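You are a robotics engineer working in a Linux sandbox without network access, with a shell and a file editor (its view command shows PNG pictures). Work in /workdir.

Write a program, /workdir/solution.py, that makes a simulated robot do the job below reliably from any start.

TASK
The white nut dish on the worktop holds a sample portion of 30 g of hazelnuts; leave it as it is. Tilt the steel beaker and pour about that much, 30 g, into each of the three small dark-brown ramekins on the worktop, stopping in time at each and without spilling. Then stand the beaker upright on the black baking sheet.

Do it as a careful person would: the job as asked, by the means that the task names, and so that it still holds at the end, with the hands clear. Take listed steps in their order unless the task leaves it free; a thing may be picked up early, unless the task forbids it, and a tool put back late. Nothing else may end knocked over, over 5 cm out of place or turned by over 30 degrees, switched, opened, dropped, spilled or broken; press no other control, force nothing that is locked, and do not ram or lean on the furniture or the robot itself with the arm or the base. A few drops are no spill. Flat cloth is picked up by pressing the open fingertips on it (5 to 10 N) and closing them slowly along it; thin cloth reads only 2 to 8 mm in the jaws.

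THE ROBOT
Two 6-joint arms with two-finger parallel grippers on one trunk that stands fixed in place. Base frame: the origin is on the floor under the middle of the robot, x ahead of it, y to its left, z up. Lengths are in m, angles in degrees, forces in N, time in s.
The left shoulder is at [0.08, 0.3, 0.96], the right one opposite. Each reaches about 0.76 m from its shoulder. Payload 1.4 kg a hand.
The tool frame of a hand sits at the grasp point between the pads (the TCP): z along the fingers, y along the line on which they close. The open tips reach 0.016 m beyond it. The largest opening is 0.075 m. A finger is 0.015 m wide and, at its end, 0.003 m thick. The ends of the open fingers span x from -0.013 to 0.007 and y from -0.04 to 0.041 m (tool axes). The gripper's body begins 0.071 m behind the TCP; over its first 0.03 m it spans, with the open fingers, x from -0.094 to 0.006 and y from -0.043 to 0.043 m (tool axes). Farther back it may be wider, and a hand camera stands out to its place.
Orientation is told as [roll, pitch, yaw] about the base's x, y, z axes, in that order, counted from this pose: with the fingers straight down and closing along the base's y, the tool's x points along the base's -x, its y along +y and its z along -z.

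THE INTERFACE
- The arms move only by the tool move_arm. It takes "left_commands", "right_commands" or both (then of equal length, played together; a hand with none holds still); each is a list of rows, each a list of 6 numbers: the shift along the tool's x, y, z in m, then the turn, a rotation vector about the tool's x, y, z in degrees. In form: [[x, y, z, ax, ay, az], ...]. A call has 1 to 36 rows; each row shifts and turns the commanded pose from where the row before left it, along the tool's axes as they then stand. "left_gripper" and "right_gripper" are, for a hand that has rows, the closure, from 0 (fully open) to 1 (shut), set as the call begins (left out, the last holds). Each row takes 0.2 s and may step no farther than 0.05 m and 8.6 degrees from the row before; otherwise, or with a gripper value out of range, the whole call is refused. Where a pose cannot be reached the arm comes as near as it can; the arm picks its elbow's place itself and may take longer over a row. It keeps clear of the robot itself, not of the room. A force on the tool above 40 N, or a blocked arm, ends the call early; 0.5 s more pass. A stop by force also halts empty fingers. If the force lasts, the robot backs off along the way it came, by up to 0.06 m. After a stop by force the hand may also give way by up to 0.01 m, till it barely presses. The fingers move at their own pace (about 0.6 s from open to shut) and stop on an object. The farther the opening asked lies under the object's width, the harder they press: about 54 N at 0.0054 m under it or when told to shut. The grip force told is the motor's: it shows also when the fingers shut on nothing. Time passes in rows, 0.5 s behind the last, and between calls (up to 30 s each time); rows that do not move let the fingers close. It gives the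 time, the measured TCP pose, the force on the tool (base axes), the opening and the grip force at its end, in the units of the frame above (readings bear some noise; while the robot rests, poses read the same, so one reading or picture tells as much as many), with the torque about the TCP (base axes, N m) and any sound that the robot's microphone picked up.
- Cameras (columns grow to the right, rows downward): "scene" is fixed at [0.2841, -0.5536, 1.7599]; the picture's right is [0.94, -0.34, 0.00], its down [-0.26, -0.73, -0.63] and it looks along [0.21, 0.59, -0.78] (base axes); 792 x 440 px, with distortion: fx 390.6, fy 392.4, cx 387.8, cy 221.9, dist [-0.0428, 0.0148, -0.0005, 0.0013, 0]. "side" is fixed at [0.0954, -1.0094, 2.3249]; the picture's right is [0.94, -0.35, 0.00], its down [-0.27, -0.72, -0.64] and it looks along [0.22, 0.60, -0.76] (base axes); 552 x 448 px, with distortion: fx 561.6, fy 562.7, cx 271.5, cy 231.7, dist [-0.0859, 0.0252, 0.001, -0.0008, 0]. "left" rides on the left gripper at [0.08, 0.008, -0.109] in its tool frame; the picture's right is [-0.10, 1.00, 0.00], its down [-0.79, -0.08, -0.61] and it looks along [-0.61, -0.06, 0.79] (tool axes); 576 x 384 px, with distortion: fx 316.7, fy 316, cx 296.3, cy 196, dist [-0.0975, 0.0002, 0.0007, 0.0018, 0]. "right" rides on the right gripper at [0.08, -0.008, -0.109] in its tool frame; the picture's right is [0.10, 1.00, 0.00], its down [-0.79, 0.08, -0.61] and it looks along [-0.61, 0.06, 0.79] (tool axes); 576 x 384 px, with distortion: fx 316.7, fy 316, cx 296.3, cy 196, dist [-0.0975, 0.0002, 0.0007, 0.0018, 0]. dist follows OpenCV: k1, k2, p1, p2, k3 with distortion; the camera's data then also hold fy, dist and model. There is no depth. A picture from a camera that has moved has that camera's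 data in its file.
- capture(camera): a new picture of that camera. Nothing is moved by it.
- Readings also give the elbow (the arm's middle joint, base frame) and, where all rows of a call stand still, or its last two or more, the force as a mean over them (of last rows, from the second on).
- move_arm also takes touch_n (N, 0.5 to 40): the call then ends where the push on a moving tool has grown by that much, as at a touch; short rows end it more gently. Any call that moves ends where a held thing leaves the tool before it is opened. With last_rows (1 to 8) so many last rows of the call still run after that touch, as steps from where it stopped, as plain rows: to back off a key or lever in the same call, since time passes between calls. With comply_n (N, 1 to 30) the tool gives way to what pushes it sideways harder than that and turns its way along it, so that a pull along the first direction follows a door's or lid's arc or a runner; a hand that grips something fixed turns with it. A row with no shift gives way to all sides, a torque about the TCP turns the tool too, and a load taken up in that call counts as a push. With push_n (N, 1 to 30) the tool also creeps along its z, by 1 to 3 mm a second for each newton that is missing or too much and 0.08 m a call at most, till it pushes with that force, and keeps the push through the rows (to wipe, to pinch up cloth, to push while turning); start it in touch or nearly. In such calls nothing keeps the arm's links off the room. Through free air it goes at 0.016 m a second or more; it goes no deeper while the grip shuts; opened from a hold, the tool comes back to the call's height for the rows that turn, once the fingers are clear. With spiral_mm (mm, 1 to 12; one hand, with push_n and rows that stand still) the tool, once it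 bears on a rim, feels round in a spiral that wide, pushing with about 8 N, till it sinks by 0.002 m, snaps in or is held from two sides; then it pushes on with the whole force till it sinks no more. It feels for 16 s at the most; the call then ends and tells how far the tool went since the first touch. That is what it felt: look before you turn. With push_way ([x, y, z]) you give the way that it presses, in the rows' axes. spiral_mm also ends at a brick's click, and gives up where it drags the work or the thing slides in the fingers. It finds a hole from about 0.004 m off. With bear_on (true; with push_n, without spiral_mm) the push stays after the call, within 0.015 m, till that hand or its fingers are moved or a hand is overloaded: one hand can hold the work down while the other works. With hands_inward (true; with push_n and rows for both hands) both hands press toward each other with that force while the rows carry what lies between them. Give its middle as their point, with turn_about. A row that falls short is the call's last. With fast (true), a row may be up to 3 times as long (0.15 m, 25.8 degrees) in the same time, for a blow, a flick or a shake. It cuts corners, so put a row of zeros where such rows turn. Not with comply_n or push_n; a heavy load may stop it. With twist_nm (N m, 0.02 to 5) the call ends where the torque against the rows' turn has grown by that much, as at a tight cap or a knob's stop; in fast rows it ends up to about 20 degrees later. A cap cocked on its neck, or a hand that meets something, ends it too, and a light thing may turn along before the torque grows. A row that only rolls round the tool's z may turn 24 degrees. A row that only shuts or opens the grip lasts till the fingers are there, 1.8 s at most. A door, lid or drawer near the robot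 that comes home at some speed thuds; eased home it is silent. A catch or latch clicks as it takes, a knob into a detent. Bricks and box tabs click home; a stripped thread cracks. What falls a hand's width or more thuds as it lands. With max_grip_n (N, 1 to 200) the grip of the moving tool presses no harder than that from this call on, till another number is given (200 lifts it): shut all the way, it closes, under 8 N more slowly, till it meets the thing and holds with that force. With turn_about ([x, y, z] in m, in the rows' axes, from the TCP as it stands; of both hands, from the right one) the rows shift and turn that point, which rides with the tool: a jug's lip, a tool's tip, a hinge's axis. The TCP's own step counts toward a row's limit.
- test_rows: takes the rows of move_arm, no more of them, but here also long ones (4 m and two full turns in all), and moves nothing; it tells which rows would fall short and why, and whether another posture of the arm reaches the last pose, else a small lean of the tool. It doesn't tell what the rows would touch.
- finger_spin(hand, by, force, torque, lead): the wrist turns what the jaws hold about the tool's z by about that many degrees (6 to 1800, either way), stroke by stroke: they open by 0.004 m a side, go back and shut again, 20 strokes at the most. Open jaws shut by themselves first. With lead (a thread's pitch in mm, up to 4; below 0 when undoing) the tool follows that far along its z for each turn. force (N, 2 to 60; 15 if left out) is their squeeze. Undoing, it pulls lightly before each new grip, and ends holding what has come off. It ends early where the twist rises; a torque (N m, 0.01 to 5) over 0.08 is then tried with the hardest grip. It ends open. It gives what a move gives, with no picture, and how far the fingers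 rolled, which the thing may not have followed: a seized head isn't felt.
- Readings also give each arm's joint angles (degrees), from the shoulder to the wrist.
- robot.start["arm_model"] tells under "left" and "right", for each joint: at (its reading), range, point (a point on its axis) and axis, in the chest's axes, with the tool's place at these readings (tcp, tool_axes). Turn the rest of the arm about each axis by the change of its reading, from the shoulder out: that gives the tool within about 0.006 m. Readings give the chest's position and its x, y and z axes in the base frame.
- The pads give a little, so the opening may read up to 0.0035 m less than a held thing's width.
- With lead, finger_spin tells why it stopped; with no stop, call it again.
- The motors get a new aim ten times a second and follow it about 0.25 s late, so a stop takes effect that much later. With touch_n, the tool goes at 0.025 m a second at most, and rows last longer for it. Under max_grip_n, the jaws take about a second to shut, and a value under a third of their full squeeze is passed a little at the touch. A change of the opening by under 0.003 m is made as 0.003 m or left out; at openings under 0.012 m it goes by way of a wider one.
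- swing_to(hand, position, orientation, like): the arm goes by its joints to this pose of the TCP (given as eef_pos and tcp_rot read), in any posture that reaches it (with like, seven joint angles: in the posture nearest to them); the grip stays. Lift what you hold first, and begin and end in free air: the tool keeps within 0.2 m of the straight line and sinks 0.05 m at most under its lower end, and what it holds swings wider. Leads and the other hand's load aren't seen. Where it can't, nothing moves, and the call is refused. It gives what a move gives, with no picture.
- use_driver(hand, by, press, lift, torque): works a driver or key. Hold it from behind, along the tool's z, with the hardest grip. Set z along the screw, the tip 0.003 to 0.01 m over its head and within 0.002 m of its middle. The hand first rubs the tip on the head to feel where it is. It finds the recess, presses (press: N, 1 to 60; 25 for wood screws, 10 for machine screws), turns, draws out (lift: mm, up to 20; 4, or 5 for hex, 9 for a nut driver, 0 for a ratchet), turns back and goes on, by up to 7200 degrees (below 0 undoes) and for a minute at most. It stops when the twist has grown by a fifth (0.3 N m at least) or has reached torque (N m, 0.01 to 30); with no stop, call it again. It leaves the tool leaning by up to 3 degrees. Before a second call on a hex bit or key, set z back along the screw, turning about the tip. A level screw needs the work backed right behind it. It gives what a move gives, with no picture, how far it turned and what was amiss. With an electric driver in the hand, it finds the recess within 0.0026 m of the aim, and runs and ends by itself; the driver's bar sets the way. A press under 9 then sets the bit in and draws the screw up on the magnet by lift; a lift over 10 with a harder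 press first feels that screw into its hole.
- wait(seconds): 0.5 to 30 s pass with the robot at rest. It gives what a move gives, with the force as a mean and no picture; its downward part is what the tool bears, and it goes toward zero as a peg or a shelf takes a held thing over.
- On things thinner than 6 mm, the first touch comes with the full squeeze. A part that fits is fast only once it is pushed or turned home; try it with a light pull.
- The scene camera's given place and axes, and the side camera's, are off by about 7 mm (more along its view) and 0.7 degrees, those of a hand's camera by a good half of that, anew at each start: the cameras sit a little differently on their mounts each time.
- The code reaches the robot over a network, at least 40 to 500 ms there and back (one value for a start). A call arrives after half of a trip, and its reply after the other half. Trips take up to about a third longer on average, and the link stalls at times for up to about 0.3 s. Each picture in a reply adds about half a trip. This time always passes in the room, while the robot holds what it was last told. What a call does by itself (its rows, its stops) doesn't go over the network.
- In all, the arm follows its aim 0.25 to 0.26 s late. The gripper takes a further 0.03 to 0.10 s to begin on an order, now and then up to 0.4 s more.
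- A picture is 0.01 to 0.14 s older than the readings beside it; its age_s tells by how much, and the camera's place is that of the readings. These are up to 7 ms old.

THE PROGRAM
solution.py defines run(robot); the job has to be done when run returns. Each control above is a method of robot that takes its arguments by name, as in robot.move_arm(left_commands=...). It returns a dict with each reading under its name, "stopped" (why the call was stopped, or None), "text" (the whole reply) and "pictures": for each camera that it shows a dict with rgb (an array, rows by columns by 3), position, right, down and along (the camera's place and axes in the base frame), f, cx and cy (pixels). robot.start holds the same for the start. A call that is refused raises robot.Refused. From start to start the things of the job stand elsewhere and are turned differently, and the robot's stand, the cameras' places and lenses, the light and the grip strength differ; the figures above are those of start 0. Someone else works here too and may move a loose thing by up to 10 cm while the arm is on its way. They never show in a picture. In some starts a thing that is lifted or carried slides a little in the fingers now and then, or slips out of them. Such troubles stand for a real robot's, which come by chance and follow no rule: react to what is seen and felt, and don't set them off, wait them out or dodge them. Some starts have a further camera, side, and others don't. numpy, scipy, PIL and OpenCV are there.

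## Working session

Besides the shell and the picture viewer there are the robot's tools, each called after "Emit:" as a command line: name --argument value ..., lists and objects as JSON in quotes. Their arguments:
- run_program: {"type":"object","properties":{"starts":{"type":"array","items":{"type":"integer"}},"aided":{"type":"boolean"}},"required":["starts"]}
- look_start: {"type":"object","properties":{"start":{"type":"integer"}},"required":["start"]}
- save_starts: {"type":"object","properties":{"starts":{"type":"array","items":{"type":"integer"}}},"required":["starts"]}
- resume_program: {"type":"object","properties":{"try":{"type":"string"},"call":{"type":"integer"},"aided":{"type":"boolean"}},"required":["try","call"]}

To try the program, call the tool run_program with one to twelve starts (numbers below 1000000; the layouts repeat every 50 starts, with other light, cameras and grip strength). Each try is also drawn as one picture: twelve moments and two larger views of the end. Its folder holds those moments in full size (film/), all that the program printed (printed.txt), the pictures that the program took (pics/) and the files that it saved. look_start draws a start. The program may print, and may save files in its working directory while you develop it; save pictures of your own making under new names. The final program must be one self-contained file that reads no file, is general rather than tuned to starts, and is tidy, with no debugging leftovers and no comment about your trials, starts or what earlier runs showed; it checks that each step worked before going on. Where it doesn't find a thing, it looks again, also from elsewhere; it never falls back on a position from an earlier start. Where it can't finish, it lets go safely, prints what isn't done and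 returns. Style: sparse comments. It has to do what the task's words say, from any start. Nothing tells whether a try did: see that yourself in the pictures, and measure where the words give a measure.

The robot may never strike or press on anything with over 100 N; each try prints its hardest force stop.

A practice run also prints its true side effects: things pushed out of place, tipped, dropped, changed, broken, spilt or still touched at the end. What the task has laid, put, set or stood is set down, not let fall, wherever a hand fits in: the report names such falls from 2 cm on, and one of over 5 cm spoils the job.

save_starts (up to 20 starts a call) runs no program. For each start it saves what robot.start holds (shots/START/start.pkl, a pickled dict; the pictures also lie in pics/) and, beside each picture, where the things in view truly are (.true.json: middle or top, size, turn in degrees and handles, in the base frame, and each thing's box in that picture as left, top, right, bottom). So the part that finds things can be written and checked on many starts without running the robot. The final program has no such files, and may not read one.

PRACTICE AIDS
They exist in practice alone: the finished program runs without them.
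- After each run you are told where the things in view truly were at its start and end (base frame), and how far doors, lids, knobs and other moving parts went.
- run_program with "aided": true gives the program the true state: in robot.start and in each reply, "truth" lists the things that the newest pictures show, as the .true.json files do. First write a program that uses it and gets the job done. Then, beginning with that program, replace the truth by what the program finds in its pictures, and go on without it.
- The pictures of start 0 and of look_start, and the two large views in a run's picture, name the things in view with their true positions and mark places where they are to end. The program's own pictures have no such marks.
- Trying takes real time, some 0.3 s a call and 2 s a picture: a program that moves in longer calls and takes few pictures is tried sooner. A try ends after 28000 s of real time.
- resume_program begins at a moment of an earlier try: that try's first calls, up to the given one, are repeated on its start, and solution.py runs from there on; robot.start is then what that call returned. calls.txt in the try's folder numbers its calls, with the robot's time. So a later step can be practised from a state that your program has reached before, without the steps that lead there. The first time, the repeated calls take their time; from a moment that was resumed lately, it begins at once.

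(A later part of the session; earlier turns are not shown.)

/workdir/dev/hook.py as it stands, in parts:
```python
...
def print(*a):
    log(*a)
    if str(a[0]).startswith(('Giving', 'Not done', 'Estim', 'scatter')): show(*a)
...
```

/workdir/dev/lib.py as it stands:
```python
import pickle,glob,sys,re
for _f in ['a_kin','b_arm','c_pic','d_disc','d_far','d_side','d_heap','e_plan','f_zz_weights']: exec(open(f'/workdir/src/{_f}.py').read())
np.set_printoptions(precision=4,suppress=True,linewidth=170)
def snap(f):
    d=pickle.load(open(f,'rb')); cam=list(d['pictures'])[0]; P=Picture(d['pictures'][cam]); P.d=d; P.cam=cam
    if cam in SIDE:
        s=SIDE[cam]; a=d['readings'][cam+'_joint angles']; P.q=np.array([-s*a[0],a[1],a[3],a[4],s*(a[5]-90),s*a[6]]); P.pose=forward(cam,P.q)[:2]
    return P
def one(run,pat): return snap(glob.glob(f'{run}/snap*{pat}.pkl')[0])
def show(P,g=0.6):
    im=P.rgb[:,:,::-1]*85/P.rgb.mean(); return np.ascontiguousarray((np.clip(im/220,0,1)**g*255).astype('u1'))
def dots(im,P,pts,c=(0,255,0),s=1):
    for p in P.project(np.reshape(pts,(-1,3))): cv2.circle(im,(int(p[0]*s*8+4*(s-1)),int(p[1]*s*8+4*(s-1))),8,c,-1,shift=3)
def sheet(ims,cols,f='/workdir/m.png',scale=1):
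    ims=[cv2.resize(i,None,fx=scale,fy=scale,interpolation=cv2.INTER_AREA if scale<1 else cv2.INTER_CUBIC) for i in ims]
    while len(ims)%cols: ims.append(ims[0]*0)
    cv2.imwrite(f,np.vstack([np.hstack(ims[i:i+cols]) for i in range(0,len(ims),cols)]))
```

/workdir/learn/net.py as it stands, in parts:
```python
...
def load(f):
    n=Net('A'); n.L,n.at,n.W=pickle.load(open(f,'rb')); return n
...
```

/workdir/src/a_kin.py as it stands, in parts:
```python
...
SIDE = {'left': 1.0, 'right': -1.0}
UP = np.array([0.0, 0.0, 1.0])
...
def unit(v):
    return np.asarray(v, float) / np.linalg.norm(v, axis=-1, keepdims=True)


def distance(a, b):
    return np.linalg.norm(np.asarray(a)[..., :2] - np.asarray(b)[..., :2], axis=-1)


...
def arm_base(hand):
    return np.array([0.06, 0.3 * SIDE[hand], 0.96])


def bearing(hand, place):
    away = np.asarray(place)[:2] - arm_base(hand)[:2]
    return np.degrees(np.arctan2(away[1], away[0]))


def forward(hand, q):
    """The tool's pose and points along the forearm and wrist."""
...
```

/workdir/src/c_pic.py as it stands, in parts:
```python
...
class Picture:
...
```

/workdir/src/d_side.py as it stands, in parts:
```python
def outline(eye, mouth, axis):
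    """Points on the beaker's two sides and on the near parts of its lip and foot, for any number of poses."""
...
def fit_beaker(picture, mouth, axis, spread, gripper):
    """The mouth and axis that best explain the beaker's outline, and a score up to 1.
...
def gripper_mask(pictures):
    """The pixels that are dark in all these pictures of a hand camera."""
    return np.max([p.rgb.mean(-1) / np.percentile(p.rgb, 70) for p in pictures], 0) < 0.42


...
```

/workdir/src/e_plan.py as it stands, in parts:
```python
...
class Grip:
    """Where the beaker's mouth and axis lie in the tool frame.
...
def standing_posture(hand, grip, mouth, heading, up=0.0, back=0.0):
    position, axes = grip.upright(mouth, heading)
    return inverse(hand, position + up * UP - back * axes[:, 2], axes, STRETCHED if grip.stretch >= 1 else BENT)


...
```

Emit:
run_program --starts '[13,18,31,2,21,22,26,19]' --aided true

```text
start 13: the program ran to its end; ended at 401 s after 229 calls; force stops 12, the hardest at 40 N; side effects: none; picture: runs/021_start13/film.png
truly, at the start (base frame, m): steel beaker middle [0.8, -0.069, 0.983], turned 2.0 degrees; ramekin middle [0.529, 0.049, 0.941], turned 140.0 degrees; ramekin middle [0.556, 0.206, 0.941], turned -84.0 degrees; ramekin middle [0.707, 0.094, 0.941], turned 0.0 degrees; small baking sheet middle [0.682, -0.356, 0.93], turned 78.0 degrees; food box cupboard drawer middle [0.7, -0.265, 0.793], slid to 0.0 (shut 0.0, open 0.41); bowl cupboard drawer middle [0.699, 0.25, 0.792], slid to 0.0 (shut 0.0, open 0.41)
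truly, at the end (base frame, m): steel beaker middle [0.825, -0.058, 0.983], turned 17.0 degrees; ramekin middle [0.529, 0.049, 0.941], turned 140.0 degrees; ramekin middle [0.556, 0.206, 0.941], turned -84.0 degrees; ramekin middle [0.707, 0.094, 0.941], turned 0.0 degrees; small baking sheet middle [0.682, -0.356, 0.93], turned 78.0 degrees
truly, parts that move: food box cupboard drawer slides from 0 (shut) to 410 (open) mm: 0 at the start, 0 to 0 on the way, 0 at the end; bowl cupboard drawer slides from 0 (shut) to 410 (open) mm: 0 at the start, 0 to 0 on the way, 0 at the end; switch turns from 0 (shut) to 14 (open) degrees: 0 at the start, 0 to 0 on the way, 0 at the end; lid turns from 0 (shut) to 82 (open) degrees: -0 at the start, -0 to -0 on the way, -0 at the end; lid turns from 0 (shut) to 82 (open) degrees: -0 at the start, -0 to -0 on the way, -0 at the end
Giving up: the job makes no headway.
Estimated portions: 0 g, 0 g, 0 g
Not done: 3 of the ramekins lack their portion.
Not done: the beaker is not known to stand on the baking sheet.
 c229 t401 real 885

start 18: the program ran to its end; ended at 344 s after 201 calls; force stops 0; side effects: steel beaker tipped; spilled 13 ml or g; something was spilt; picture: runs/021_start18/film.png
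truly, at the start (base frame, m): steel beaker middle [0.753, 0.019, 0.983], turned 111.0 degrees; ramekin middle [0.585, 0.121, 0.941], turned -81.0 degrees; ramekin middle [0.595, 0.264, 0.941], turned 83.0 degrees; ramekin middle [0.773, 0.181, 0.941], turned 5.0 degrees; small baking sheet middle [0.709, -0.198, 0.93], turned 167.0 degrees; bowl cupboard drawer middle [0.749, 0.4, 0.792], slid to 0.0 (shut 0.0, open 0.41); food box cupboard drawer middle [0.75, -0.115, 0.793], slid to 0.0 (shut 0.0, open 0.41)
truly, at the end (base frame, m): steel beaker middle [0.714, 0.006, 0.951], turned 112.0 degrees; ramekin middle [0.585, 0.121, 0.941], turned -81.0 degrees; ramekin middle [0.595, 0.264, 0.941], turned 83.0 degrees; ramekin middle [0.773, 0.181, 0.941], turned 5.0 degrees; small baking sheet middle [0.709, -0.198, 0.93], turned 167.0 degrees
truly, parts that move: bowl cupboard drawer slides from 0 (shut) to 410 (open) mm: 0 at the start, 0 to 0 on the way, 0 at the end; food box cupboard drawer slides from 0 (shut) to 410 (open) mm: 0 at the start, 0 to 0 on the way, 0 at the end
Giving up: the job makes no headway.
Estimated portions: 0 g, 0 g, 0 g
Not done: 3 of the ramekins lack their portion.
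Not done: the beaker is not known to stand on the baking sheet.
 c201 t343 real 788

start 31: the program ran to its end; ended at 536 s after 271 calls; force stops 0; side effects: ramekin broken; ramekin broken; spilled 63 ml or g; ramekin was pushed out of place; ramekin was dropped, not set down; something was spilt; picture: runs/021_start31/film.png
truly, at the start (base frame, m): steel beaker middle [0.761, -0.003, 0.983], turned 165.0 degrees; ramekin middle [0.562, 0.078, 0.941], turned 176.0 degrees; ramekin middle [0.583, 0.246, 0.941], turned 104.0 degrees; ramekin middle [0.709, 0.163, 0.941], turned -75.0 degrees; small baking sheet middle [0.664, -0.249, 0.929], turned -52.0 degrees; bowl cupboard drawer middle [0.749, 0.3, 0.792], slid to 0.0 (shut 0.0, open 0.41); food box cupboard drawer middle [0.75, -0.215, 0.793], slid to 0.0 (shut 0.0, open 0.41)
truly, at the end (base frame, m): steel beaker middle [0.653, -0.246, 0.987], turned 152.0 degrees; ramekin middle [0.64, 0.342, 0.941], turned -142.0 degrees; ramekin middle [110.155, 8.551, -59.979], turned -154.0 degrees; ramekin middle [111.155, 8.553, -59.98], turned 32.0 degrees; small baking sheet middle [0.664, -0.249, 0.929], turned -52.0 degrees; bowl cupboard drawer middle [0.749, 0.3, 0.792], slid to 0.0 (shut 0.0, open 0.41); nut dish middle [0.91, 0.13, 0.943], turned 0.0 degrees
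truly, parts that move: bowl cupboard drawer slides from 0 (shut) to 410 (open) mm: 0 at the start, 0 to 0 on the way, 0 at the end; food box cupboard drawer slides from 0 (shut) to 410 (open) mm: 0 at the start, 0 to 0 on the way, 0 at the end; switch turns from 0 (shut) to 14 (open) degrees: 0 at the start, 0 to 0 on the way, 0 at the end; lid turns from 0 (shut) to 82 (open) degrees: -0 at the start, -0 to -0 on the way, -0 at the end
Estimated portions: 27 g, 27 g, 29 g
R R 0:27 L 2:29 L L 1:27 R c230 t432 real 1439
scatter 0 the left arm was stopped: stopped in row 7 (left hand): the held thing left the tool; the commanded pose is now the measured one

start 2: the program ran to its end; ended at 502 s after 242 calls; force stops 0; side effects: ramekin broken; ramekin broken; ramekin broken; spilled 80 ml or g; something was spilt; picture: runs/021_start2/film.png
truly, at the start (base frame, m): steel beaker middle [0.716, -0.059, 0.983], turned 11.0 degrees; ramekin middle [0.507, 0.154, 0.941], turned 179.0 degrees; ramekin middle [0.669, 0.316, 0.941], turned -58.0 degrees; ramekin middle [0.733, 0.193, 0.941], turned 96.0 degrees; small baking sheet middle [0.618, -0.251, 0.93], turned 164.0 degrees; bowl cupboard drawer middle [0.699, 0.35, 0.792], slid to 0.0 (shut 0.0, open 0.41); food box cupboard drawer middle [0.7, -0.165, 0.793], slid to 0.0 (shut 0.0, open 0.41)
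truly, at the end (base frame, m): steel beaker middle [0.627, -0.227, 0.987], turned 16.0 degrees; ramekin middle [109.104, 8.603, -59.98], turned -53.0 degrees; ramekin middle [110.104, 8.601, -59.98], turned 48.0 degrees; ramekin middle [111.104, 8.607, -59.981], turned -166.0 degrees; small baking sheet middle [0.618, -0.251, 0.93], turned 164.0 degrees; bowl cupboard drawer middle [0.699, 0.35, 0.792], slid to 0.0 (shut 0.0, open 0.41); nut dish middle [0.86, 0.18, 0.943], turned 0.0 degrees
truly, parts that move: bowl cupboard drawer slides from 0 (shut) to 410 (open) mm: 0 at the start, 0 to 0 on the way, 0 at the end; food box cupboard drawer slides from 0 (shut) to 410 (open) mm: 0 at the start, 0 to 0 on the way, 0 at the end; switch turns from 0 (shut) to 14 (open) degrees: 0 at the start, 0 to 0 on the way, 0 at the end; lid turns from 0 (shut) to 82 (open) degrees: -0 at the start, -0 to -0 on the way, -0 at the end; front right hob knob turns from 0 (shut) to 240 (open) degrees: -0 at the start, -0 to -0 on the way, -0 at the end; back right hob knob turns from 0 (shut) to 240 (open) degrees: -0 at the start, -0 to -0 on the way, -0 at the end; back left hob knob turns from 0 (shut) to 240 (open) degrees: -0 at the start, -0 to -0 on the way, -0 at the end
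Estimated portions: 27 g, 31 g, 27 g
R R 0:27 L 2:27 L 1:31 R c193 t372 real 1291

start 21: the program ran to its end; ended at 509 s after 253 calls; force stops 0; side effects: ramekin broken; spilled 14 ml or g; ramekin was pushed out of place; something was spilt; picture: runs/021_start21/film.png
truly, at the start (base frame, m): steel beaker middle [0.758, -0.144, 0.983], turned 140.0 degrees; ramekin middle [0.626, -0.015, 0.941], turned -178.0 degrees; ramekin middle [0.613, 0.236, 0.941], turned -99.0 degrees; ramekin middle [0.658, 0.12, 0.941], turned -96.0 degrees; small baking sheet middle [0.532, -0.347, 0.929], turned -6.0 degrees; food box cupboard drawer middle [0.65, -0.265, 0.793], slid to 0.0 (shut 0.0, open 0.41); bowl cupboard drawer middle [0.649, 0.25, 0.792], slid to 0.0 (shut 0.0, open 0.41)
truly, at the end (base frame, m): steel beaker middle [0.537, -0.345, 0.987], turned 106.0 degrees; ramekin middle [109.056, 8.507, -59.982], turned -54.0 degrees; ramekin middle [0.628, 0.292, 0.941], turned -78.0 degrees; ramekin middle [0.678, 0.154, 0.941], turned -85.0 degrees; small baking sheet middle [0.532, -0.347, 0.929], turned -6.0 degrees; bowl cupboard drawer middle [0.649, 0.25, 0.792], slid to 0.0 (shut 0.0, open 0.41); nut dish middle [0.81, 0.08, 0.943], turned 0.0 degrees
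truly, parts that move: food box cupboard drawer slides from 0 (shut) to 410 (open) mm: 0 at the start, 0 to 0 on the way, 0 at the end; bowl cupboard drawer slides from 0 (shut) to 410 (open) mm: 0 at the start, 0 to 0 on the way, 0 at the end; front right hob knob turns from 0 (shut) to 240 (open) degrees: -0 at the start, -0 to -0 on the way, -0 at the end; switch turns from 0 (shut) to 14 (open) degrees: 0 at the start, 0 to 0 on the way, 0 at the end; lid turns from 0 (shut) to 82 (open) degrees: -0 at the start, -0 to -0 on the way, -0 at the end
Estimated portions: 31 g, 32 g, 27 g
R R 1:32 L 2:27 L 0:31 R c218 t422 real 1419
scatter 0 the left arm was stopped: stopped in row 5 (left hand): the held thing left the tool; the commanded pose is now the measured one
scatter 2 the left arm was stopped: stopped in row 5 (left hand): the held thing left the tool; the commanded pose is now the measured one

start 22: the program ran to its end; ended at 482 s after 247 calls; force stops 0; side effects: ramekin broken; spilled 59 ml or g; ramekin was pushed out of place; ramekin was pushed out of place; something was spilt; picture: runs/021_start22/film.png
truly, at the start (base frame, m): steel beaker middle [0.681, -0.069, 0.983], turned -28.0 degrees; ramekin middle [0.485, 0.091, 0.941], turned 23.0 degrees; ramekin middle [0.503, 0.297, 0.941], turned 80.0 degrees; ramekin middle [0.621, 0.154, 0.941], turned -120.0 degrees; small baking sheet middle [0.614, -0.307, 0.929], turned -177.0 degrees; bowl cupboard drawer middle [0.599, 0.3, 0.792], slid to 0.0 (shut 0.0, open 0.41); food box cupboard drawer middle [0.6, -0.215, 0.793], slid to 0.0 (shut 0.0, open 0.41)
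truly, at the end (base frame, m): steel beaker middle [0.618, -0.306, 0.987], turned -113.0 degrees; ramekin middle [109.002, 8.55, -59.98], turned 164.0 degrees; ramekin middle [0.515, 0.353, 0.941], turned 102.0 degrees; ramekin middle [0.627, 0.229, 0.941], turned -77.0 degrees; small baking sheet middle [0.614, -0.307, 0.929], turned -177.0 degrees; nut dish middle [0.759, 0.132, 0.943], turned 6.0 degrees; bowl cupboard drawer middle [0.599, 0.3, 0.792], slid to 0.0 (shut 0.0, open 0.41); lid middle [0.927, 0.31, 1.138], turned to -0.0 degrees (shut 0.0, open 82.0); glass kettle middle [0.931, 0.285, 1.039], turned -78.0 degrees; switch middle [0.947, 0.21, 0.954], turned to 0.0 degrees (shut 0.0, open 14.0); kettle base middle [0.925, 0.315, 0.929], turned -78.0 degrees; sticky note middle [0.64, 0.015, 1.505], turned -90.0 degrees; tomato middle [0.923, 0.003, 0.944], turned 0.0 degrees; food box cupboard drawer middle [0.6, -0.215, 0.793], slid to 0.0 (shut 0.0, open 0.41)
truly, parts that move: bowl cupboard drawer slides from 0 (shut) to 410 (open) mm: 0 at the start, 0 to 0 on the way, 0 at the end; food box cupboard drawer slides from 0 (shut) to 410 (open) mm: 0 at the start, 0 to 0 on the way, 0 at the end; switch turns from 0 (shut) to 14 (open) degrees: 0 at the start, 0 to 0 on the way, 0 at the end; lid turns from 0 (shut) to 82 (open) degrees: -0 at the start, -0 to -0 on the way, -0 at the end
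Estimated portions: 36 g, 32 g, 27 g
R 2:27 0:36 L 1:32 R R R c210 t399 real 1373
scatter 1 the left arm was stopped: stopped in row 5 (left hand): the held thing left the tool; the commanded pose is now the measured one
scatter 2 the left arm was stopped: stopped in row 6 (left hand): the held thing left the tool; the commanded pose is now the measured one

start 26: the program ran to its end; ended at 448 s after 215 calls; force stops 0; side effects: ramekin tipped; ramekin on the floor; ramekin broken; ramekin broken; spilled 83 ml or g; ramekin was pushed out of place; picture: runs/021_start26/film.png
truly, at the start (base frame, m): steel beaker middle [0.625, 0.042, 0.983], turned 164.0 degrees; ramekin middle [0.495, 0.083, 0.941], turned 91.0 degrees; ramekin middle [0.438, 0.267, 0.941], turned -144.0 degrees; ramekin middle [0.624, 0.22, 0.941], turned 111.0 degrees; small baking sheet middle [0.612, -0.269, 0.93], turned -172.0 degrees; bowl cupboard drawer middle [0.599, 0.35, 0.792], slid to 0.0 (shut 0.0, open 0.41); food box cupboard drawer middle [0.6, -0.165, 0.793], slid to 0.0 (shut 0.0, open 0.41)
truly, at the end (base frame, m): steel beaker middle [0.621, -0.271, 0.988], turned 116.0 degrees; ramekin middle [-0.057, 0.874, 0.021], turned 64.0 degrees; ramekin middle [110.004, 8.601, -59.98], turned -60.0 degrees; ramekin middle [111.004, 8.598, -59.978], turned -123.0 degrees; small baking sheet middle [0.612, -0.269, 0.93], turned -172.0 degrees; nut dish middle [0.76, 0.18, 0.943], turned 0.0 degrees; bowl cupboard drawer middle [0.599, 0.35, 0.792], slid to 0.0 (shut 0.0, open 0.41)
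truly, parts that move: bowl cupboard drawer slides from 0 (shut) to 410 (open) mm: 0 at the start, 0 to 0 on the way, 0 at the end; food box cupboard drawer slides from 0 (shut) to 410 (open) mm: 0 at the start, 0 to 0 on the way, 0 at the end; switch turns from 0 (shut) to 14 (open) degrees: 0 at the start, 0 to 0 on the way, 0 at the end; lid turns from 0 (shut) to 82 (open) degrees: -0 at the start, -0 to -0 on the way, -0 at the end; front right hob knob turns from 0 (shut) to 240 (open) degrees: -0 at the start, -0 to -0 on the way, -0 at the end
Estimated portions: 30 g, 28 g, 29 g
L 1:28 2:29 R R 0:30 c168 t318 real 1114

start 19: the program ran to its end; ended at 412 s after 204 calls; force stops 0; side effects: ramekin tipped; ramekin on the floor; ramekin broken; ramekin broken; spilled 89 ml or g; ramekin was pushed out of place; picture: runs/021_start19/film.png
truly, at the start (base frame, m): steel beaker middle [0.713, -0.112, 0.983], turned 78.0 degrees; ramekin middle [0.522, 0.018, 0.941], turned -132.0 degrees; ramekin middle [0.624, 0.244, 0.941], turned 18.0 degrees; ramekin middle [0.659, 0.105, 0.941], turned 175.0 degrees; small baking sheet middle [0.651, -0.32, 0.929], turned 7.0 degrees; food box cupboard drawer middle [0.7, -0.265, 0.793], slid to 0.0 (shut 0.0, open 0.41); bowl cupboard drawer middle [0.699, 0.25, 0.792], slid to 0.0 (shut 0.0, open 0.41)
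truly, at the end (base frame, m): steel beaker middle [0.656, -0.317, 0.987], turned 60.0 degrees; ramekin middle [109.105, 8.502, -59.978], turned -13.0 degrees; ramekin middle [110.104, 8.498, -59.98], turned 128.0 degrees; ramekin middle [-0.041, 0.825, 0.027], turned -38.0 degrees; small baking sheet middle [0.651, -0.32, 0.929], turned 7.0 degrees; bowl cupboard drawer middle [0.699, 0.25, 0.792], slid to 0.0 (shut 0.0, open 0.41); nut dish middle [0.86, 0.08, 0.943], turned 0.0 degrees
truly, parts that move: food box cupboard drawer slides from 0 (shut) to 410 (open) mm: 0 at the start, 0 to 0 on the way, 0 at the end; bowl cupboard drawer slides from 0 (shut) to 410 (open) mm: 0 at the start, 0 to 0 on the way, 0 at the end; front right hob knob turns from 0 (shut) to 240 (open) degrees: -0 at the start, -0 to -0 on the way, -0 at the end; switch turns from 0 (shut) to 14 (open) degrees: 0 at the start, 0 to 0 on the way, 0 at the end; lid turns from 0 (shut) to 82 (open) degrees: -0 at the start, -0 to -0 on the way, -0 at the end; back right hob knob turns from 0 (shut) to 240 (open) degrees: -0 at the start, -0 to -0 on the way, -0 at the end; back left hob knob turns from 0 (shut) to 240 (open) degrees: -0 at the start, -0 to -0 on the way, -0 at the end; front left hob knob turns from 0 (shut) to 240 (open) degrees: -0 at the start, -0 to -0 on the way, -0 at the end
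Estimated portions: 27 g, 27 g, 27 g
R 0:27 2:27 L 1:27 R c153 t278 real 936
```

```bash
cd /workdir && for s in 13 18; do echo == $s; cut -c1-170 runs/021_start$s/log.txt | head -14; done; for s in 31 2 21 22 26 19; do echo == $s; grep -v "^far\|^lift\|scatter\|Estim" runs/021_start$s/log.txt | cut -c1-190 | head -22; done
```

```text
== 13
far c4 [[559,207],[530,51],[710,96]] [804,-73] [690,-355]
   !! 22 stopped in row 3 (right hand): the force on the tool passed its limit at 40 N (the readings are from after the stop); th
Looking again: the right arm was stopped: stopped in row 3 (right hand): the force on the tool passed its limit at 40 N (the readings are from after the stop); the comman
   !! 23 stops so far: 1, the hardest at 40 N
   !! 24 stops so far: 1, the hardest at 40 N
   !! 25 stops so far: 1, the hardest at 40 N
   !! 26 stops so far: 1, the hardest at 40 N
   !! 27 stops so far: 1, the hardest at 40 N
far c29 [[559,207],[530,51],[710,96]] [803,-71] [690,-355]
   !! 30 stops so far: 1, the hardest at 40 N
   !! 31 stops so far: 1, the hardest at 40 N
   !! 33 stops so far: 1, the hardest at 40 N
   !! 34 stops so far: 1, the hardest at 40 N
   !! 35 stops so far: 1, the hardest at 40 N
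== 18
far c4 [[607,252],[784,170],[597,112]] [765,7] [720,-205]
   !! 20 stopped in row 1 (left hand): the held thing left the tool; the commanded pose is now the measured one
Looking again: the left arm was stopped: stopped in row 1 (left hand): the held thing left the tool; the commanded pose is now the measured one.
far c27 [[607,252],[784,170],[597,112]] [786,10] [720,-210]
Looking again: the fingers did not close on the beaker.
far c49 [[607,252],[784,170],[597,112]] [786,10] [720,-205]
Looking again: the beaker is not where it was seen.
far c60 [[607,252],[785,167],[597,112]] [786,10] [720,-205]
Looking again: the beaker is not where it was seen.
far c71 [[607,252],[784,170],[597,112]] [786,10] [720,-205]
Looking again: the beaker is not where it was seen.
far c82 [[607,252],[784,170],[597,112]] [786,10] [720,-205]
Looking again: the beaker is not where it was seen.
far c93 [[607,252],[785,167],[597,112]] [786,10] [720,-205]
== 31
grasp right c17 [773,8,1043] [5,-7,20] stretch 1.00 rise 0.018 o70.6 d14 sw0 ahead 18
put right c29 [710,-29,1063] [3,1,-2] o70.6 d11 sw1
grasp right c40 [711,-17,1038] [6,-11,15] stretch 0.10 rise 0.008 o64.8 d39 sw0 ahead 2
fill 0 r c80 :0 83:0 85:0 87:3 3 89:3 91:5 93:9 9 94.5:12 11 96:12 97.5:20 23 27 o63.2 d42 sw16
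put right c89 [587,-30,1053] [0,6,-3] o63.2 d42 sw16
grasp left c102 [581,-38,1040] [3,8,8] stretch 0.00 rise 0.003 o67.5 d39 sw-0 ahead 0
fill 2 l c128 :0 89.5:1 91.5:0 93.5:0 95.5:5 6 97.5:9 11 99:19 21 100:29 o61.6 d61 sw7
put left c137 [585,-60,1048] [1,-10,1] o61.6 d61 sw7
grasp left c147 [582,-78,1040] [2,6,8] stretch 0.00 rise 0.003 o63.5 d41 sw0 ahead 2
put left c158 [584,-72,1048] [2,-1,3] o65.9 d-0 sw2
grasp left c167 [576,-78,1040] [4,8,8] stretch 0.00 rise 0.004 o63.9 d41 sw-0 ahead 2
fill 1 l c192 :0 95:0 97:8 8 99:19 20 100:22 24 101:27 o60.1 d75 sw10
put left c201 [581,-60,1049] [-2,-6,0] o60.1 d75 sw10
grasp right c214 [582,-47,1037] [3,-6,15] stretch 0.00 rise 0.007 o67.3 d38 sw-0 ahead 1
put right c227 [665,-251,1052] [9,3,6] o67.1 d38 sw-3
   !! 252 stopped in row 7 (left hand): the held thing left the tool; the commanded pose is now the measured one
== 2
grasp right c16 [726,-47,1034] [14,-8,14] stretch 0.25 rise 0.004 o67.8 d28 sw-0 ahead 2
   !! 17 stopped in row 7 (right hand): the held thing left the tool; the commanded pose is now the measured one
Looking again: the right arm was stopped: stopped in row 7 (right hand): the held thing left the tool; the commanded pose is now the measured one.
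grasp right c36 [719,-49,1034] [15,-12,13] stretch 0.10 rise 0.003 o65.5 d37 sw0 ahead 2
fill 0 r c66 :0 83:0 85:0 87:2 89:3 91:7 6 93:6 95:11 17 17 96:19 97:27 o63.3 d35 sw10
put right c75 [523,-30,1048] [5,10,-7] o63.3 d35 sw10
grasp left c88 [533,-28,1054] [-5,3,1] stretch 0.00 rise 0.010 o67.8 d41 sw0 ahead 1
fill 2 l c120 :0 89:1 91:0 93:0 95:0 97:4 3 99:6 7 101:10 8 102.5:14 17 27 o60.5 d66 sw14
put left c129 [528,-30,1055] [-3,-9,-1] o60.5 d66 sw14
grasp left c137 [529,-41,1055] [-4,4,0] stretch 0.00 rise 0.010 o63.3 d41 sw-0 ahead 1
fill 1 l c155 :0 97.5:0 99.5:8 15 15 101:18 23 31 o62.7 d44 sw1
put left c164 [528,-60,1055] [-2,-9,1] o62.7 d44 sw1
grasp right c177 [532,-48,1033] [7,-10,11] stretch 0.00 rise -0.000 o68.3 d42 sw0 ahead 1
put right c190 [624,-238,1045] [17,13,13] o68.3 d38 sw-4
== 21
grasp right c19 [769,-135,1051] [-3,-5,10] stretch 0.35 rise 0.016 o69.2 d31 sw0 ahead 5
put right c31 [693,-157,1061] [7,-3,-2] o70.3 d33 sw-2
grasp right c42 [699,-152,1048] [-9,-8,4] stretch 0.00 rise 0.007 o68.8 d39 sw-0 ahead 2
fill 1 r c78 :0 83:0 85:0 87:3 3 89:6 9 9 90.5:11 13 92:15 21 25 27 93:32 o62.7 d48 sw2
put right c87 [533,-150,1052] [9,5,3] o62.7 d48 sw2
grasp left c100 [537,-150,1046] [-5,8,-3] stretch 0.00 rise -0.002 o64.2 d41 sw0 ahead 1
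fill 2 l c138 :1 85:1 87:0 89:0 91:1 93:3 2 95:6 9 9 96.5:9 98:15 15 99.5:15 101:26 27 o60.0 d71 sw12
put left c147 [532,-105,1043] [-6,-4,1] o60.0 d71 sw12
grasp left c160 [536,-113,1045] [-8,4,-2] stretch 0.00 rise -0.002 o63.1 d41 sw0 ahead 1
fill 0 l c182 :1 97:5 7 17 25 24 98:31 o63.1 d40 sw-0
put left c191 [529,-105,1043] [-1,-8,0] o63.1 d40 sw-0
grasp right c202 [537,-104,1048] [0,-6,10] stretch 0.00 rise 0.013 o67.6 d41 sw-0 ahead 0
put right c215 [542,-349,1058] [18,0,5] o64.6 d37 sw-2
   !! 226 stopped in row 5 (left hand): the held thing left the tool; the commanded pose is now the measured one
   !! 235 stopped in row 5 (left hand): the held thing left the tool; the commanded pose is now the measured one
== 22
grasp right c17 [689,-54,1038] [1,-10,12] stretch 0.00 rise 0.005 o67.5 d42 sw-0 ahead 1
fill 2 r c44 :0 83:2 85:3 87:8 10 88.5:18 20 24 27 27 o62.1 d45 sw7
fill 0 r c71 :0 88.5:6 7 90.5:6 92.5:6 94.5:15 17 96:17 97:21 24 26 36 o61.3 d53 sw17
put right c81 [497,-120,1050] [0,-7,-4] o61.3 d53 sw17
grasp left c94 [497,-132,1054] [-7,7,2] stretch 0.00 rise 0.011 o69.1 d42 sw0 ahead 1
fill 1 l c130 :0 89:0 91:0 93:0 95:0 97:0 99:3 3 101:4 103:3 105:10 11 106.5:13 15 108:26 32 o62.4 d55 sw13
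put left c139 [503,-135,1056] [-11,-5,2] o62.4 d55 sw13
grasp right c152 [506,-124,1038] [5,-10,11] stretch 0.00 rise 0.004 o68.0 d41 sw-0 ahead 0
   !! 153 stopped in row 5 (right hand): the held thing left the tool; the commanded pose is now the measured one
Looking again: the right arm was stopped: stopped in row 5 (right hand): the held thing left the tool; the commanded pose is now the measured one.
grasp right c174 [514,-125,1036] [7,-10,13] stretch 0.00 rise 0.005 o64.5 d41 sw-0 ahead 0
   !! 175 stopped in row 6 (right hand): the held thing left the tool; the commanded pose is now the measured one
Looking again: the right arm was stopped: stopped in row 6 (right hand): the held thing left the tool; the commanded pose is now the measured one.
grasp right c194 [531,-130,1036] [7,-12,14] stretch 0.00 rise 0.006 o63.7 d42 sw0 ahead 0
put right c207 [624,-301,1051] [14,-8,7] o63.5 d39 sw-0
   !! 220 stopped in row 5 (left hand): the held thing left the tool; the commanded pose is now the measured one
   !! 247 stopped in row 6 (left hand): the held thing left the tool; the commanded pose is now the measured one
== 26
grasp left c18 [627,33,1051] [-9,5,3] stretch 0.00 rise 0.009 o69.0 d36 sw-0 ahead 2
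fill 1 l c54 :1 83:1 85:1 87:2 89:4 91:10 15 15 92.5:19 18 93.5:21 25 26 94.5:28 o62.9 d45 sw7
fill 2 l c76 :1 94.5:2 96.5:9 11 98:15 19 20 99:21 100:21 101:29 o61.5 d59 sw14
put left c85 [470,-105,1054] [-2,-2,4] o61.5 d59 sw14
grasp right c98 [484,-92,1042] [0,-4,7] stretch 0.00 rise 0.004 o68.0 d42 sw0 ahead 1
   !! 99 stopped in row 6 (right hand): the held thing left the tool; the commanded pose is now the measured one
Looking again: the right arm was stopped: stopped in row 6 (right hand): the held thing left the tool; the commanded pose is now the measured one.
grasp right c121 [488,-91,1041] [-1,-1,7] stretch 0.00 rise 0.003 o68.0 d42 sw0 ahead 0
fill 0 r c154 :0 93:0 95:3 11 12 96.5:16 19 21 26 26 97.5:26 98.5:30 o62.6 d44 sw4
put right c165 [618,-272,1048] [4,1,3] o62.6 d44 sw4
== 19
grasp right c19 [720,-102,1047] [0,-7,9] stretch 0.00 rise 0.012 o64.8 d40 sw0 ahead 1
fill 0 r c49 :1 83:2 85:2 87:2 89:9 16 17 90.5:22 25 25 91.5:27 o63.6 d38 sw4
fill 2 r c69 :1 90.5:0 92.5:0 94.5:0 96.5:2 98.5:13 16 20 27 o62.7 d42 sw13
put right c79 [537,-150,1057] [11,1,-4] o62.7 d42 sw13
grasp left c95 [551,-144,1037] [-11,-2,-4] stretch 0.00 rise -0.012 o65.7 d42 sw0 ahead 2
fill 1 l c115 :0 90.5:0 92.5:0 94.5:0 96.5:0 98.5:14 20 27 o62.9 d47 sw-7
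put left c124 [535,-150,1033] [-7,-5,-4] o62.9 d47 sw-7
grasp right c137 [537,-159,1045] [1,-9,11] stretch 0.00 rise 0.012 o66.2 d41 sw-0 ahead 0
put right c150 [663,-318,1057] [11,-2,9] o65.9 d38 sw-2
```

View /workdir/runs/021_start18/film.png

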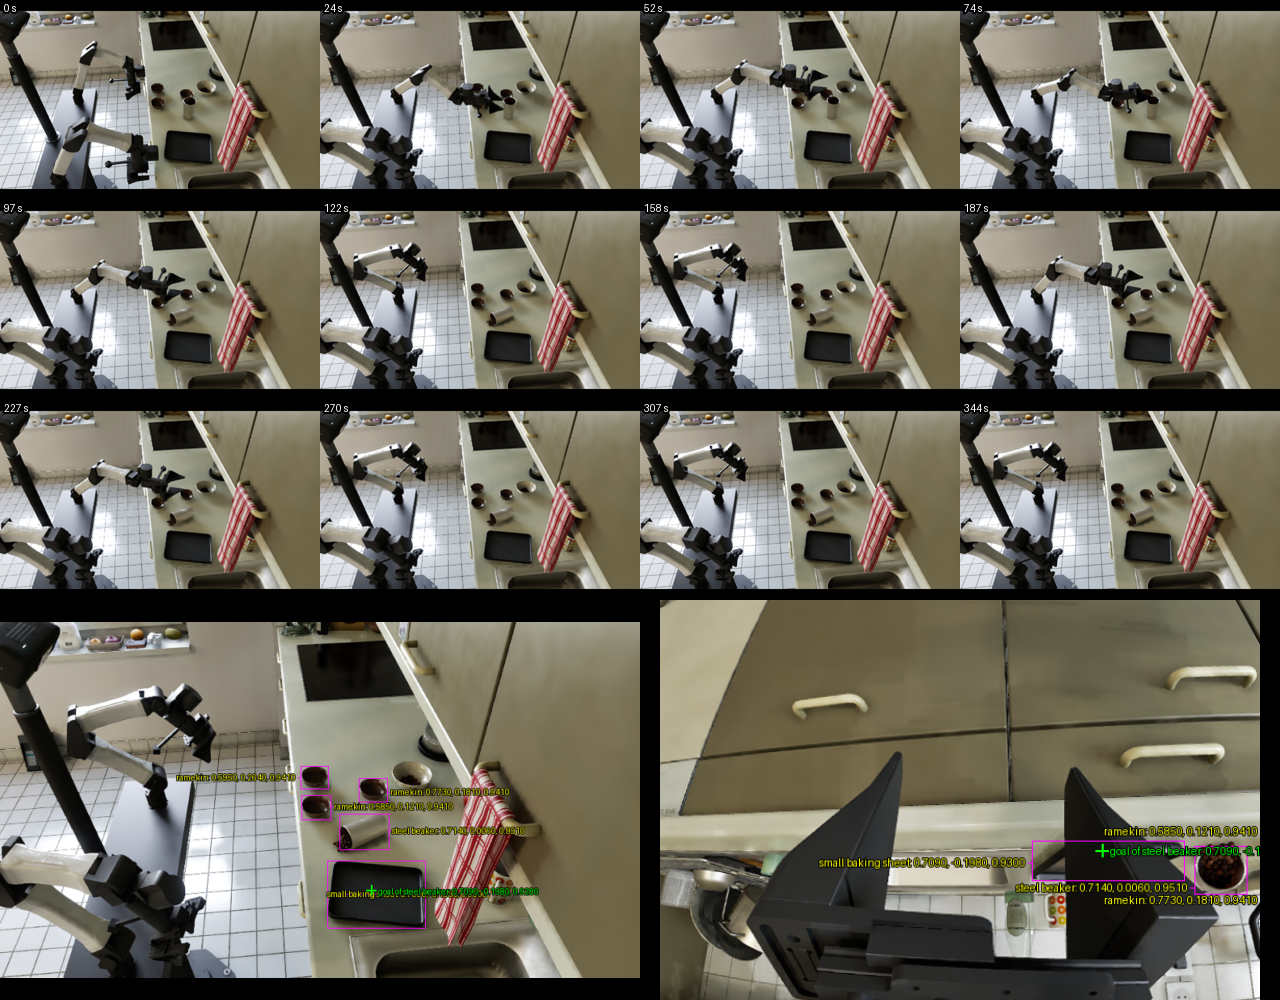

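```bash
cd /workdir && cat > dev/farst.py <<'E'
exec(open('/workdir/dev/lib.py').read())
ims=[]; SP=np.array([0.007, 0.007, 0.008, 0.02, 0.03])
for run,n in eval(sys.argv[1]):
    fs=sorted(glob.glob(f'/workdir/runs/{run}/snap_*'),key=lambda f:int(f.split('snap_')[1].split('_')[0])); k=0
    st=pickle.load(open('/workdir/shots/%s/start.pkl'%run.split('start')[1],'rb')); ev={h:[Picture(st['pictures'][h])] for h in SIDE}
    for f in fs:
        if 'beaker' in f: P=snap(f); ev[P.cam][1:]=[P]
        if 'standing' not in f: continue
        P=snap(f); mask=gripper_mask(ev[P.cam]+[P]); m,a,sc=fit_beaker(P,P.d['extra'],UP,SP,mask); p,R=P.pose; h=P.cam
        m2,a2,sc2=fit_beaker(P,m,UP,SP*[1,1,1,5,1],mask)
        hd=np.degrees(np.arctan2(R[1,2],R[0,2])); g=Grip(1); q=standing_posture(h,g,m,hd); e=forward(h,q)
        print(run,P.d['call'],h,'true d %.3f'%distance([t for t in P.d['truth'] if 'beaker' in t['name']][0]['centre'],arm_base(h)) if any('beaker' in t['name'] for t in P.d['truth']) else '','seen d %.3f z %.3f'%(distance(m,arm_base(h)),m[2]),'sc %.2f'%sc,'hd-bearing %.0f'%(hd-bearing(h,m)),'pitch %.1f'%np.degrees(-np.arcsin(R[2,2])),'ahead at end %.0f'%(1000*(m-e[0])@e[1][:,2]),'q',q.round(),'| free lean %.1f sc %.2f d %.3f'%(np.degrees(np.arcsin(a2@unit(R[:,2]*[1,1,0]))),sc2,distance(m2,arm_base(h))))
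        im=show(P)
        for pts in outline(P.eye,m,a): dots(im,P,pts[::3])
        ims.append(cv2.resize(im,(576,384))); k+=1
        if k>=n: break
sheet(ims,3,scale=.7)
E
python dev/farst.py "[('021_start13',2),('021_start18',2),('021_start31',1),('020_start15',1),('020_start18',1),('021_start21',1),('021_start2',1)]"; sed -n 14,50p runs/021_start18/calls.txt | tr '\n' ';'
```

```text
021_start13 17 right true d 0.775 seen d 0.779 z 1.091 sc 0.77 hd-bearing 0 pitch -2.4 ahead at end 27 q [18. 67. 25. -4.  0. -0.] | free lean -2.4 sc 0.78 d 0.775
021_start13 36 right true d 0.776 seen d 0.783 z 1.099 sc 0.58 hd-bearing 0 pitch -2.0 ahead at end 33 q [18. 67. 25. -3.  0. -0.] | free lean -2.0 sc 0.59 d 0.779
021_start18 13 left true d 0.748 seen d 0.773 z 1.036 sc 0.76 hd-bearing 16 pitch -2.8 ahead at end 16 q [-26.  73.  25. -10.  20.  -1.] | free lean 3.3 sc 0.78 d 0.775
021_start18 36 left true d 0.765 seen d 0.790 z 1.035 sc 0.75 hd-bearing 16 pitch -3.1 ahead at end 31 q [-25.  74.  25. -11.  20.  -1.] | free lean 4.4 sc 0.77 d 0.794
021_start31 11 right true d 0.761 seen d 0.779 z 1.063 sc 0.83 hd-bearing 1 pitch -1.9 ahead at end 20 q [22. 70. 25. -7.  1. -0.] | free lean -0.1 sc 0.84 d 0.779
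020_start15 10 right true d 0.767 seen d 0.775 z 1.050 sc 0.86 hd-bearing 1 pitch 1.3 ahead at end 13 q [20. 72. 25. -8.  1. -0.] | free lean -2.6 sc 0.87 d 0.773
020_start18 10 left true d 0.748 seen d 0.772 z 1.042 sc 0.79 hd-bearing 16 pitch 3.1 ahead at end 16 q [-26.  73.  25. -10.  20.  -1.] | free lean -0.4 sc 0.79 d 0.774
021_start21 13 right true d 0.715 seen d 0.724 z 1.061 sc 0.90 hd-bearing 1 pitch 11.7 ahead at end 10 q [ 12.  50.  63. -25.   1.  -0.] | free lean -3.1 sc 0.91 d 0.723
021_start2 13 right true d 0.699 seen d 0.722 z 1.049 sc 0.91 hd-bearing -7 pitch 19.1 ahead at end 10 q [ 21.  51.  65. -28.  -9.   0.] | free lean -0.7 sc 0.92 d 0.724
14 23.6 s move_arm;15 24.6 s move_arm;16 25.6 s move_arm;17 26.7 s move_arm;18 28.3 s move_arm;19 29.4 s move_arm;20 33.1 s move_arm;21 34.4 s wait;22 36.2 s move_arm;23 38.4 s move_arm;24 39.4 s swing_to;25 43.6 s move_arm;26 43.9 s capture;27 44.4 s capture;28 47.6 s move_arm;29 51.6 s move_arm;30 51.9 s capture;31 56.1 s move_arm;32 57.5 s move_arm;33 58.6 s move_arm;34 59.6 s move_arm;35 60.6 s move_arm;36 60.9 s capture;37 62.6 s move_arm;38 63.6 s move_arm;39 64.7 s move_arm;40 65.7 s move_arm;41 67.1 s move_arm;42 68.1 s move_arm;43 74.3 s move_arm;44 76.1 s move_arm;45 78.3 s move_arm;46 79.6 s wait;47 83.8 s move_arm;48 84.1 s capture;49 84.5 s capture;50 87.8 s move_arm;
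```

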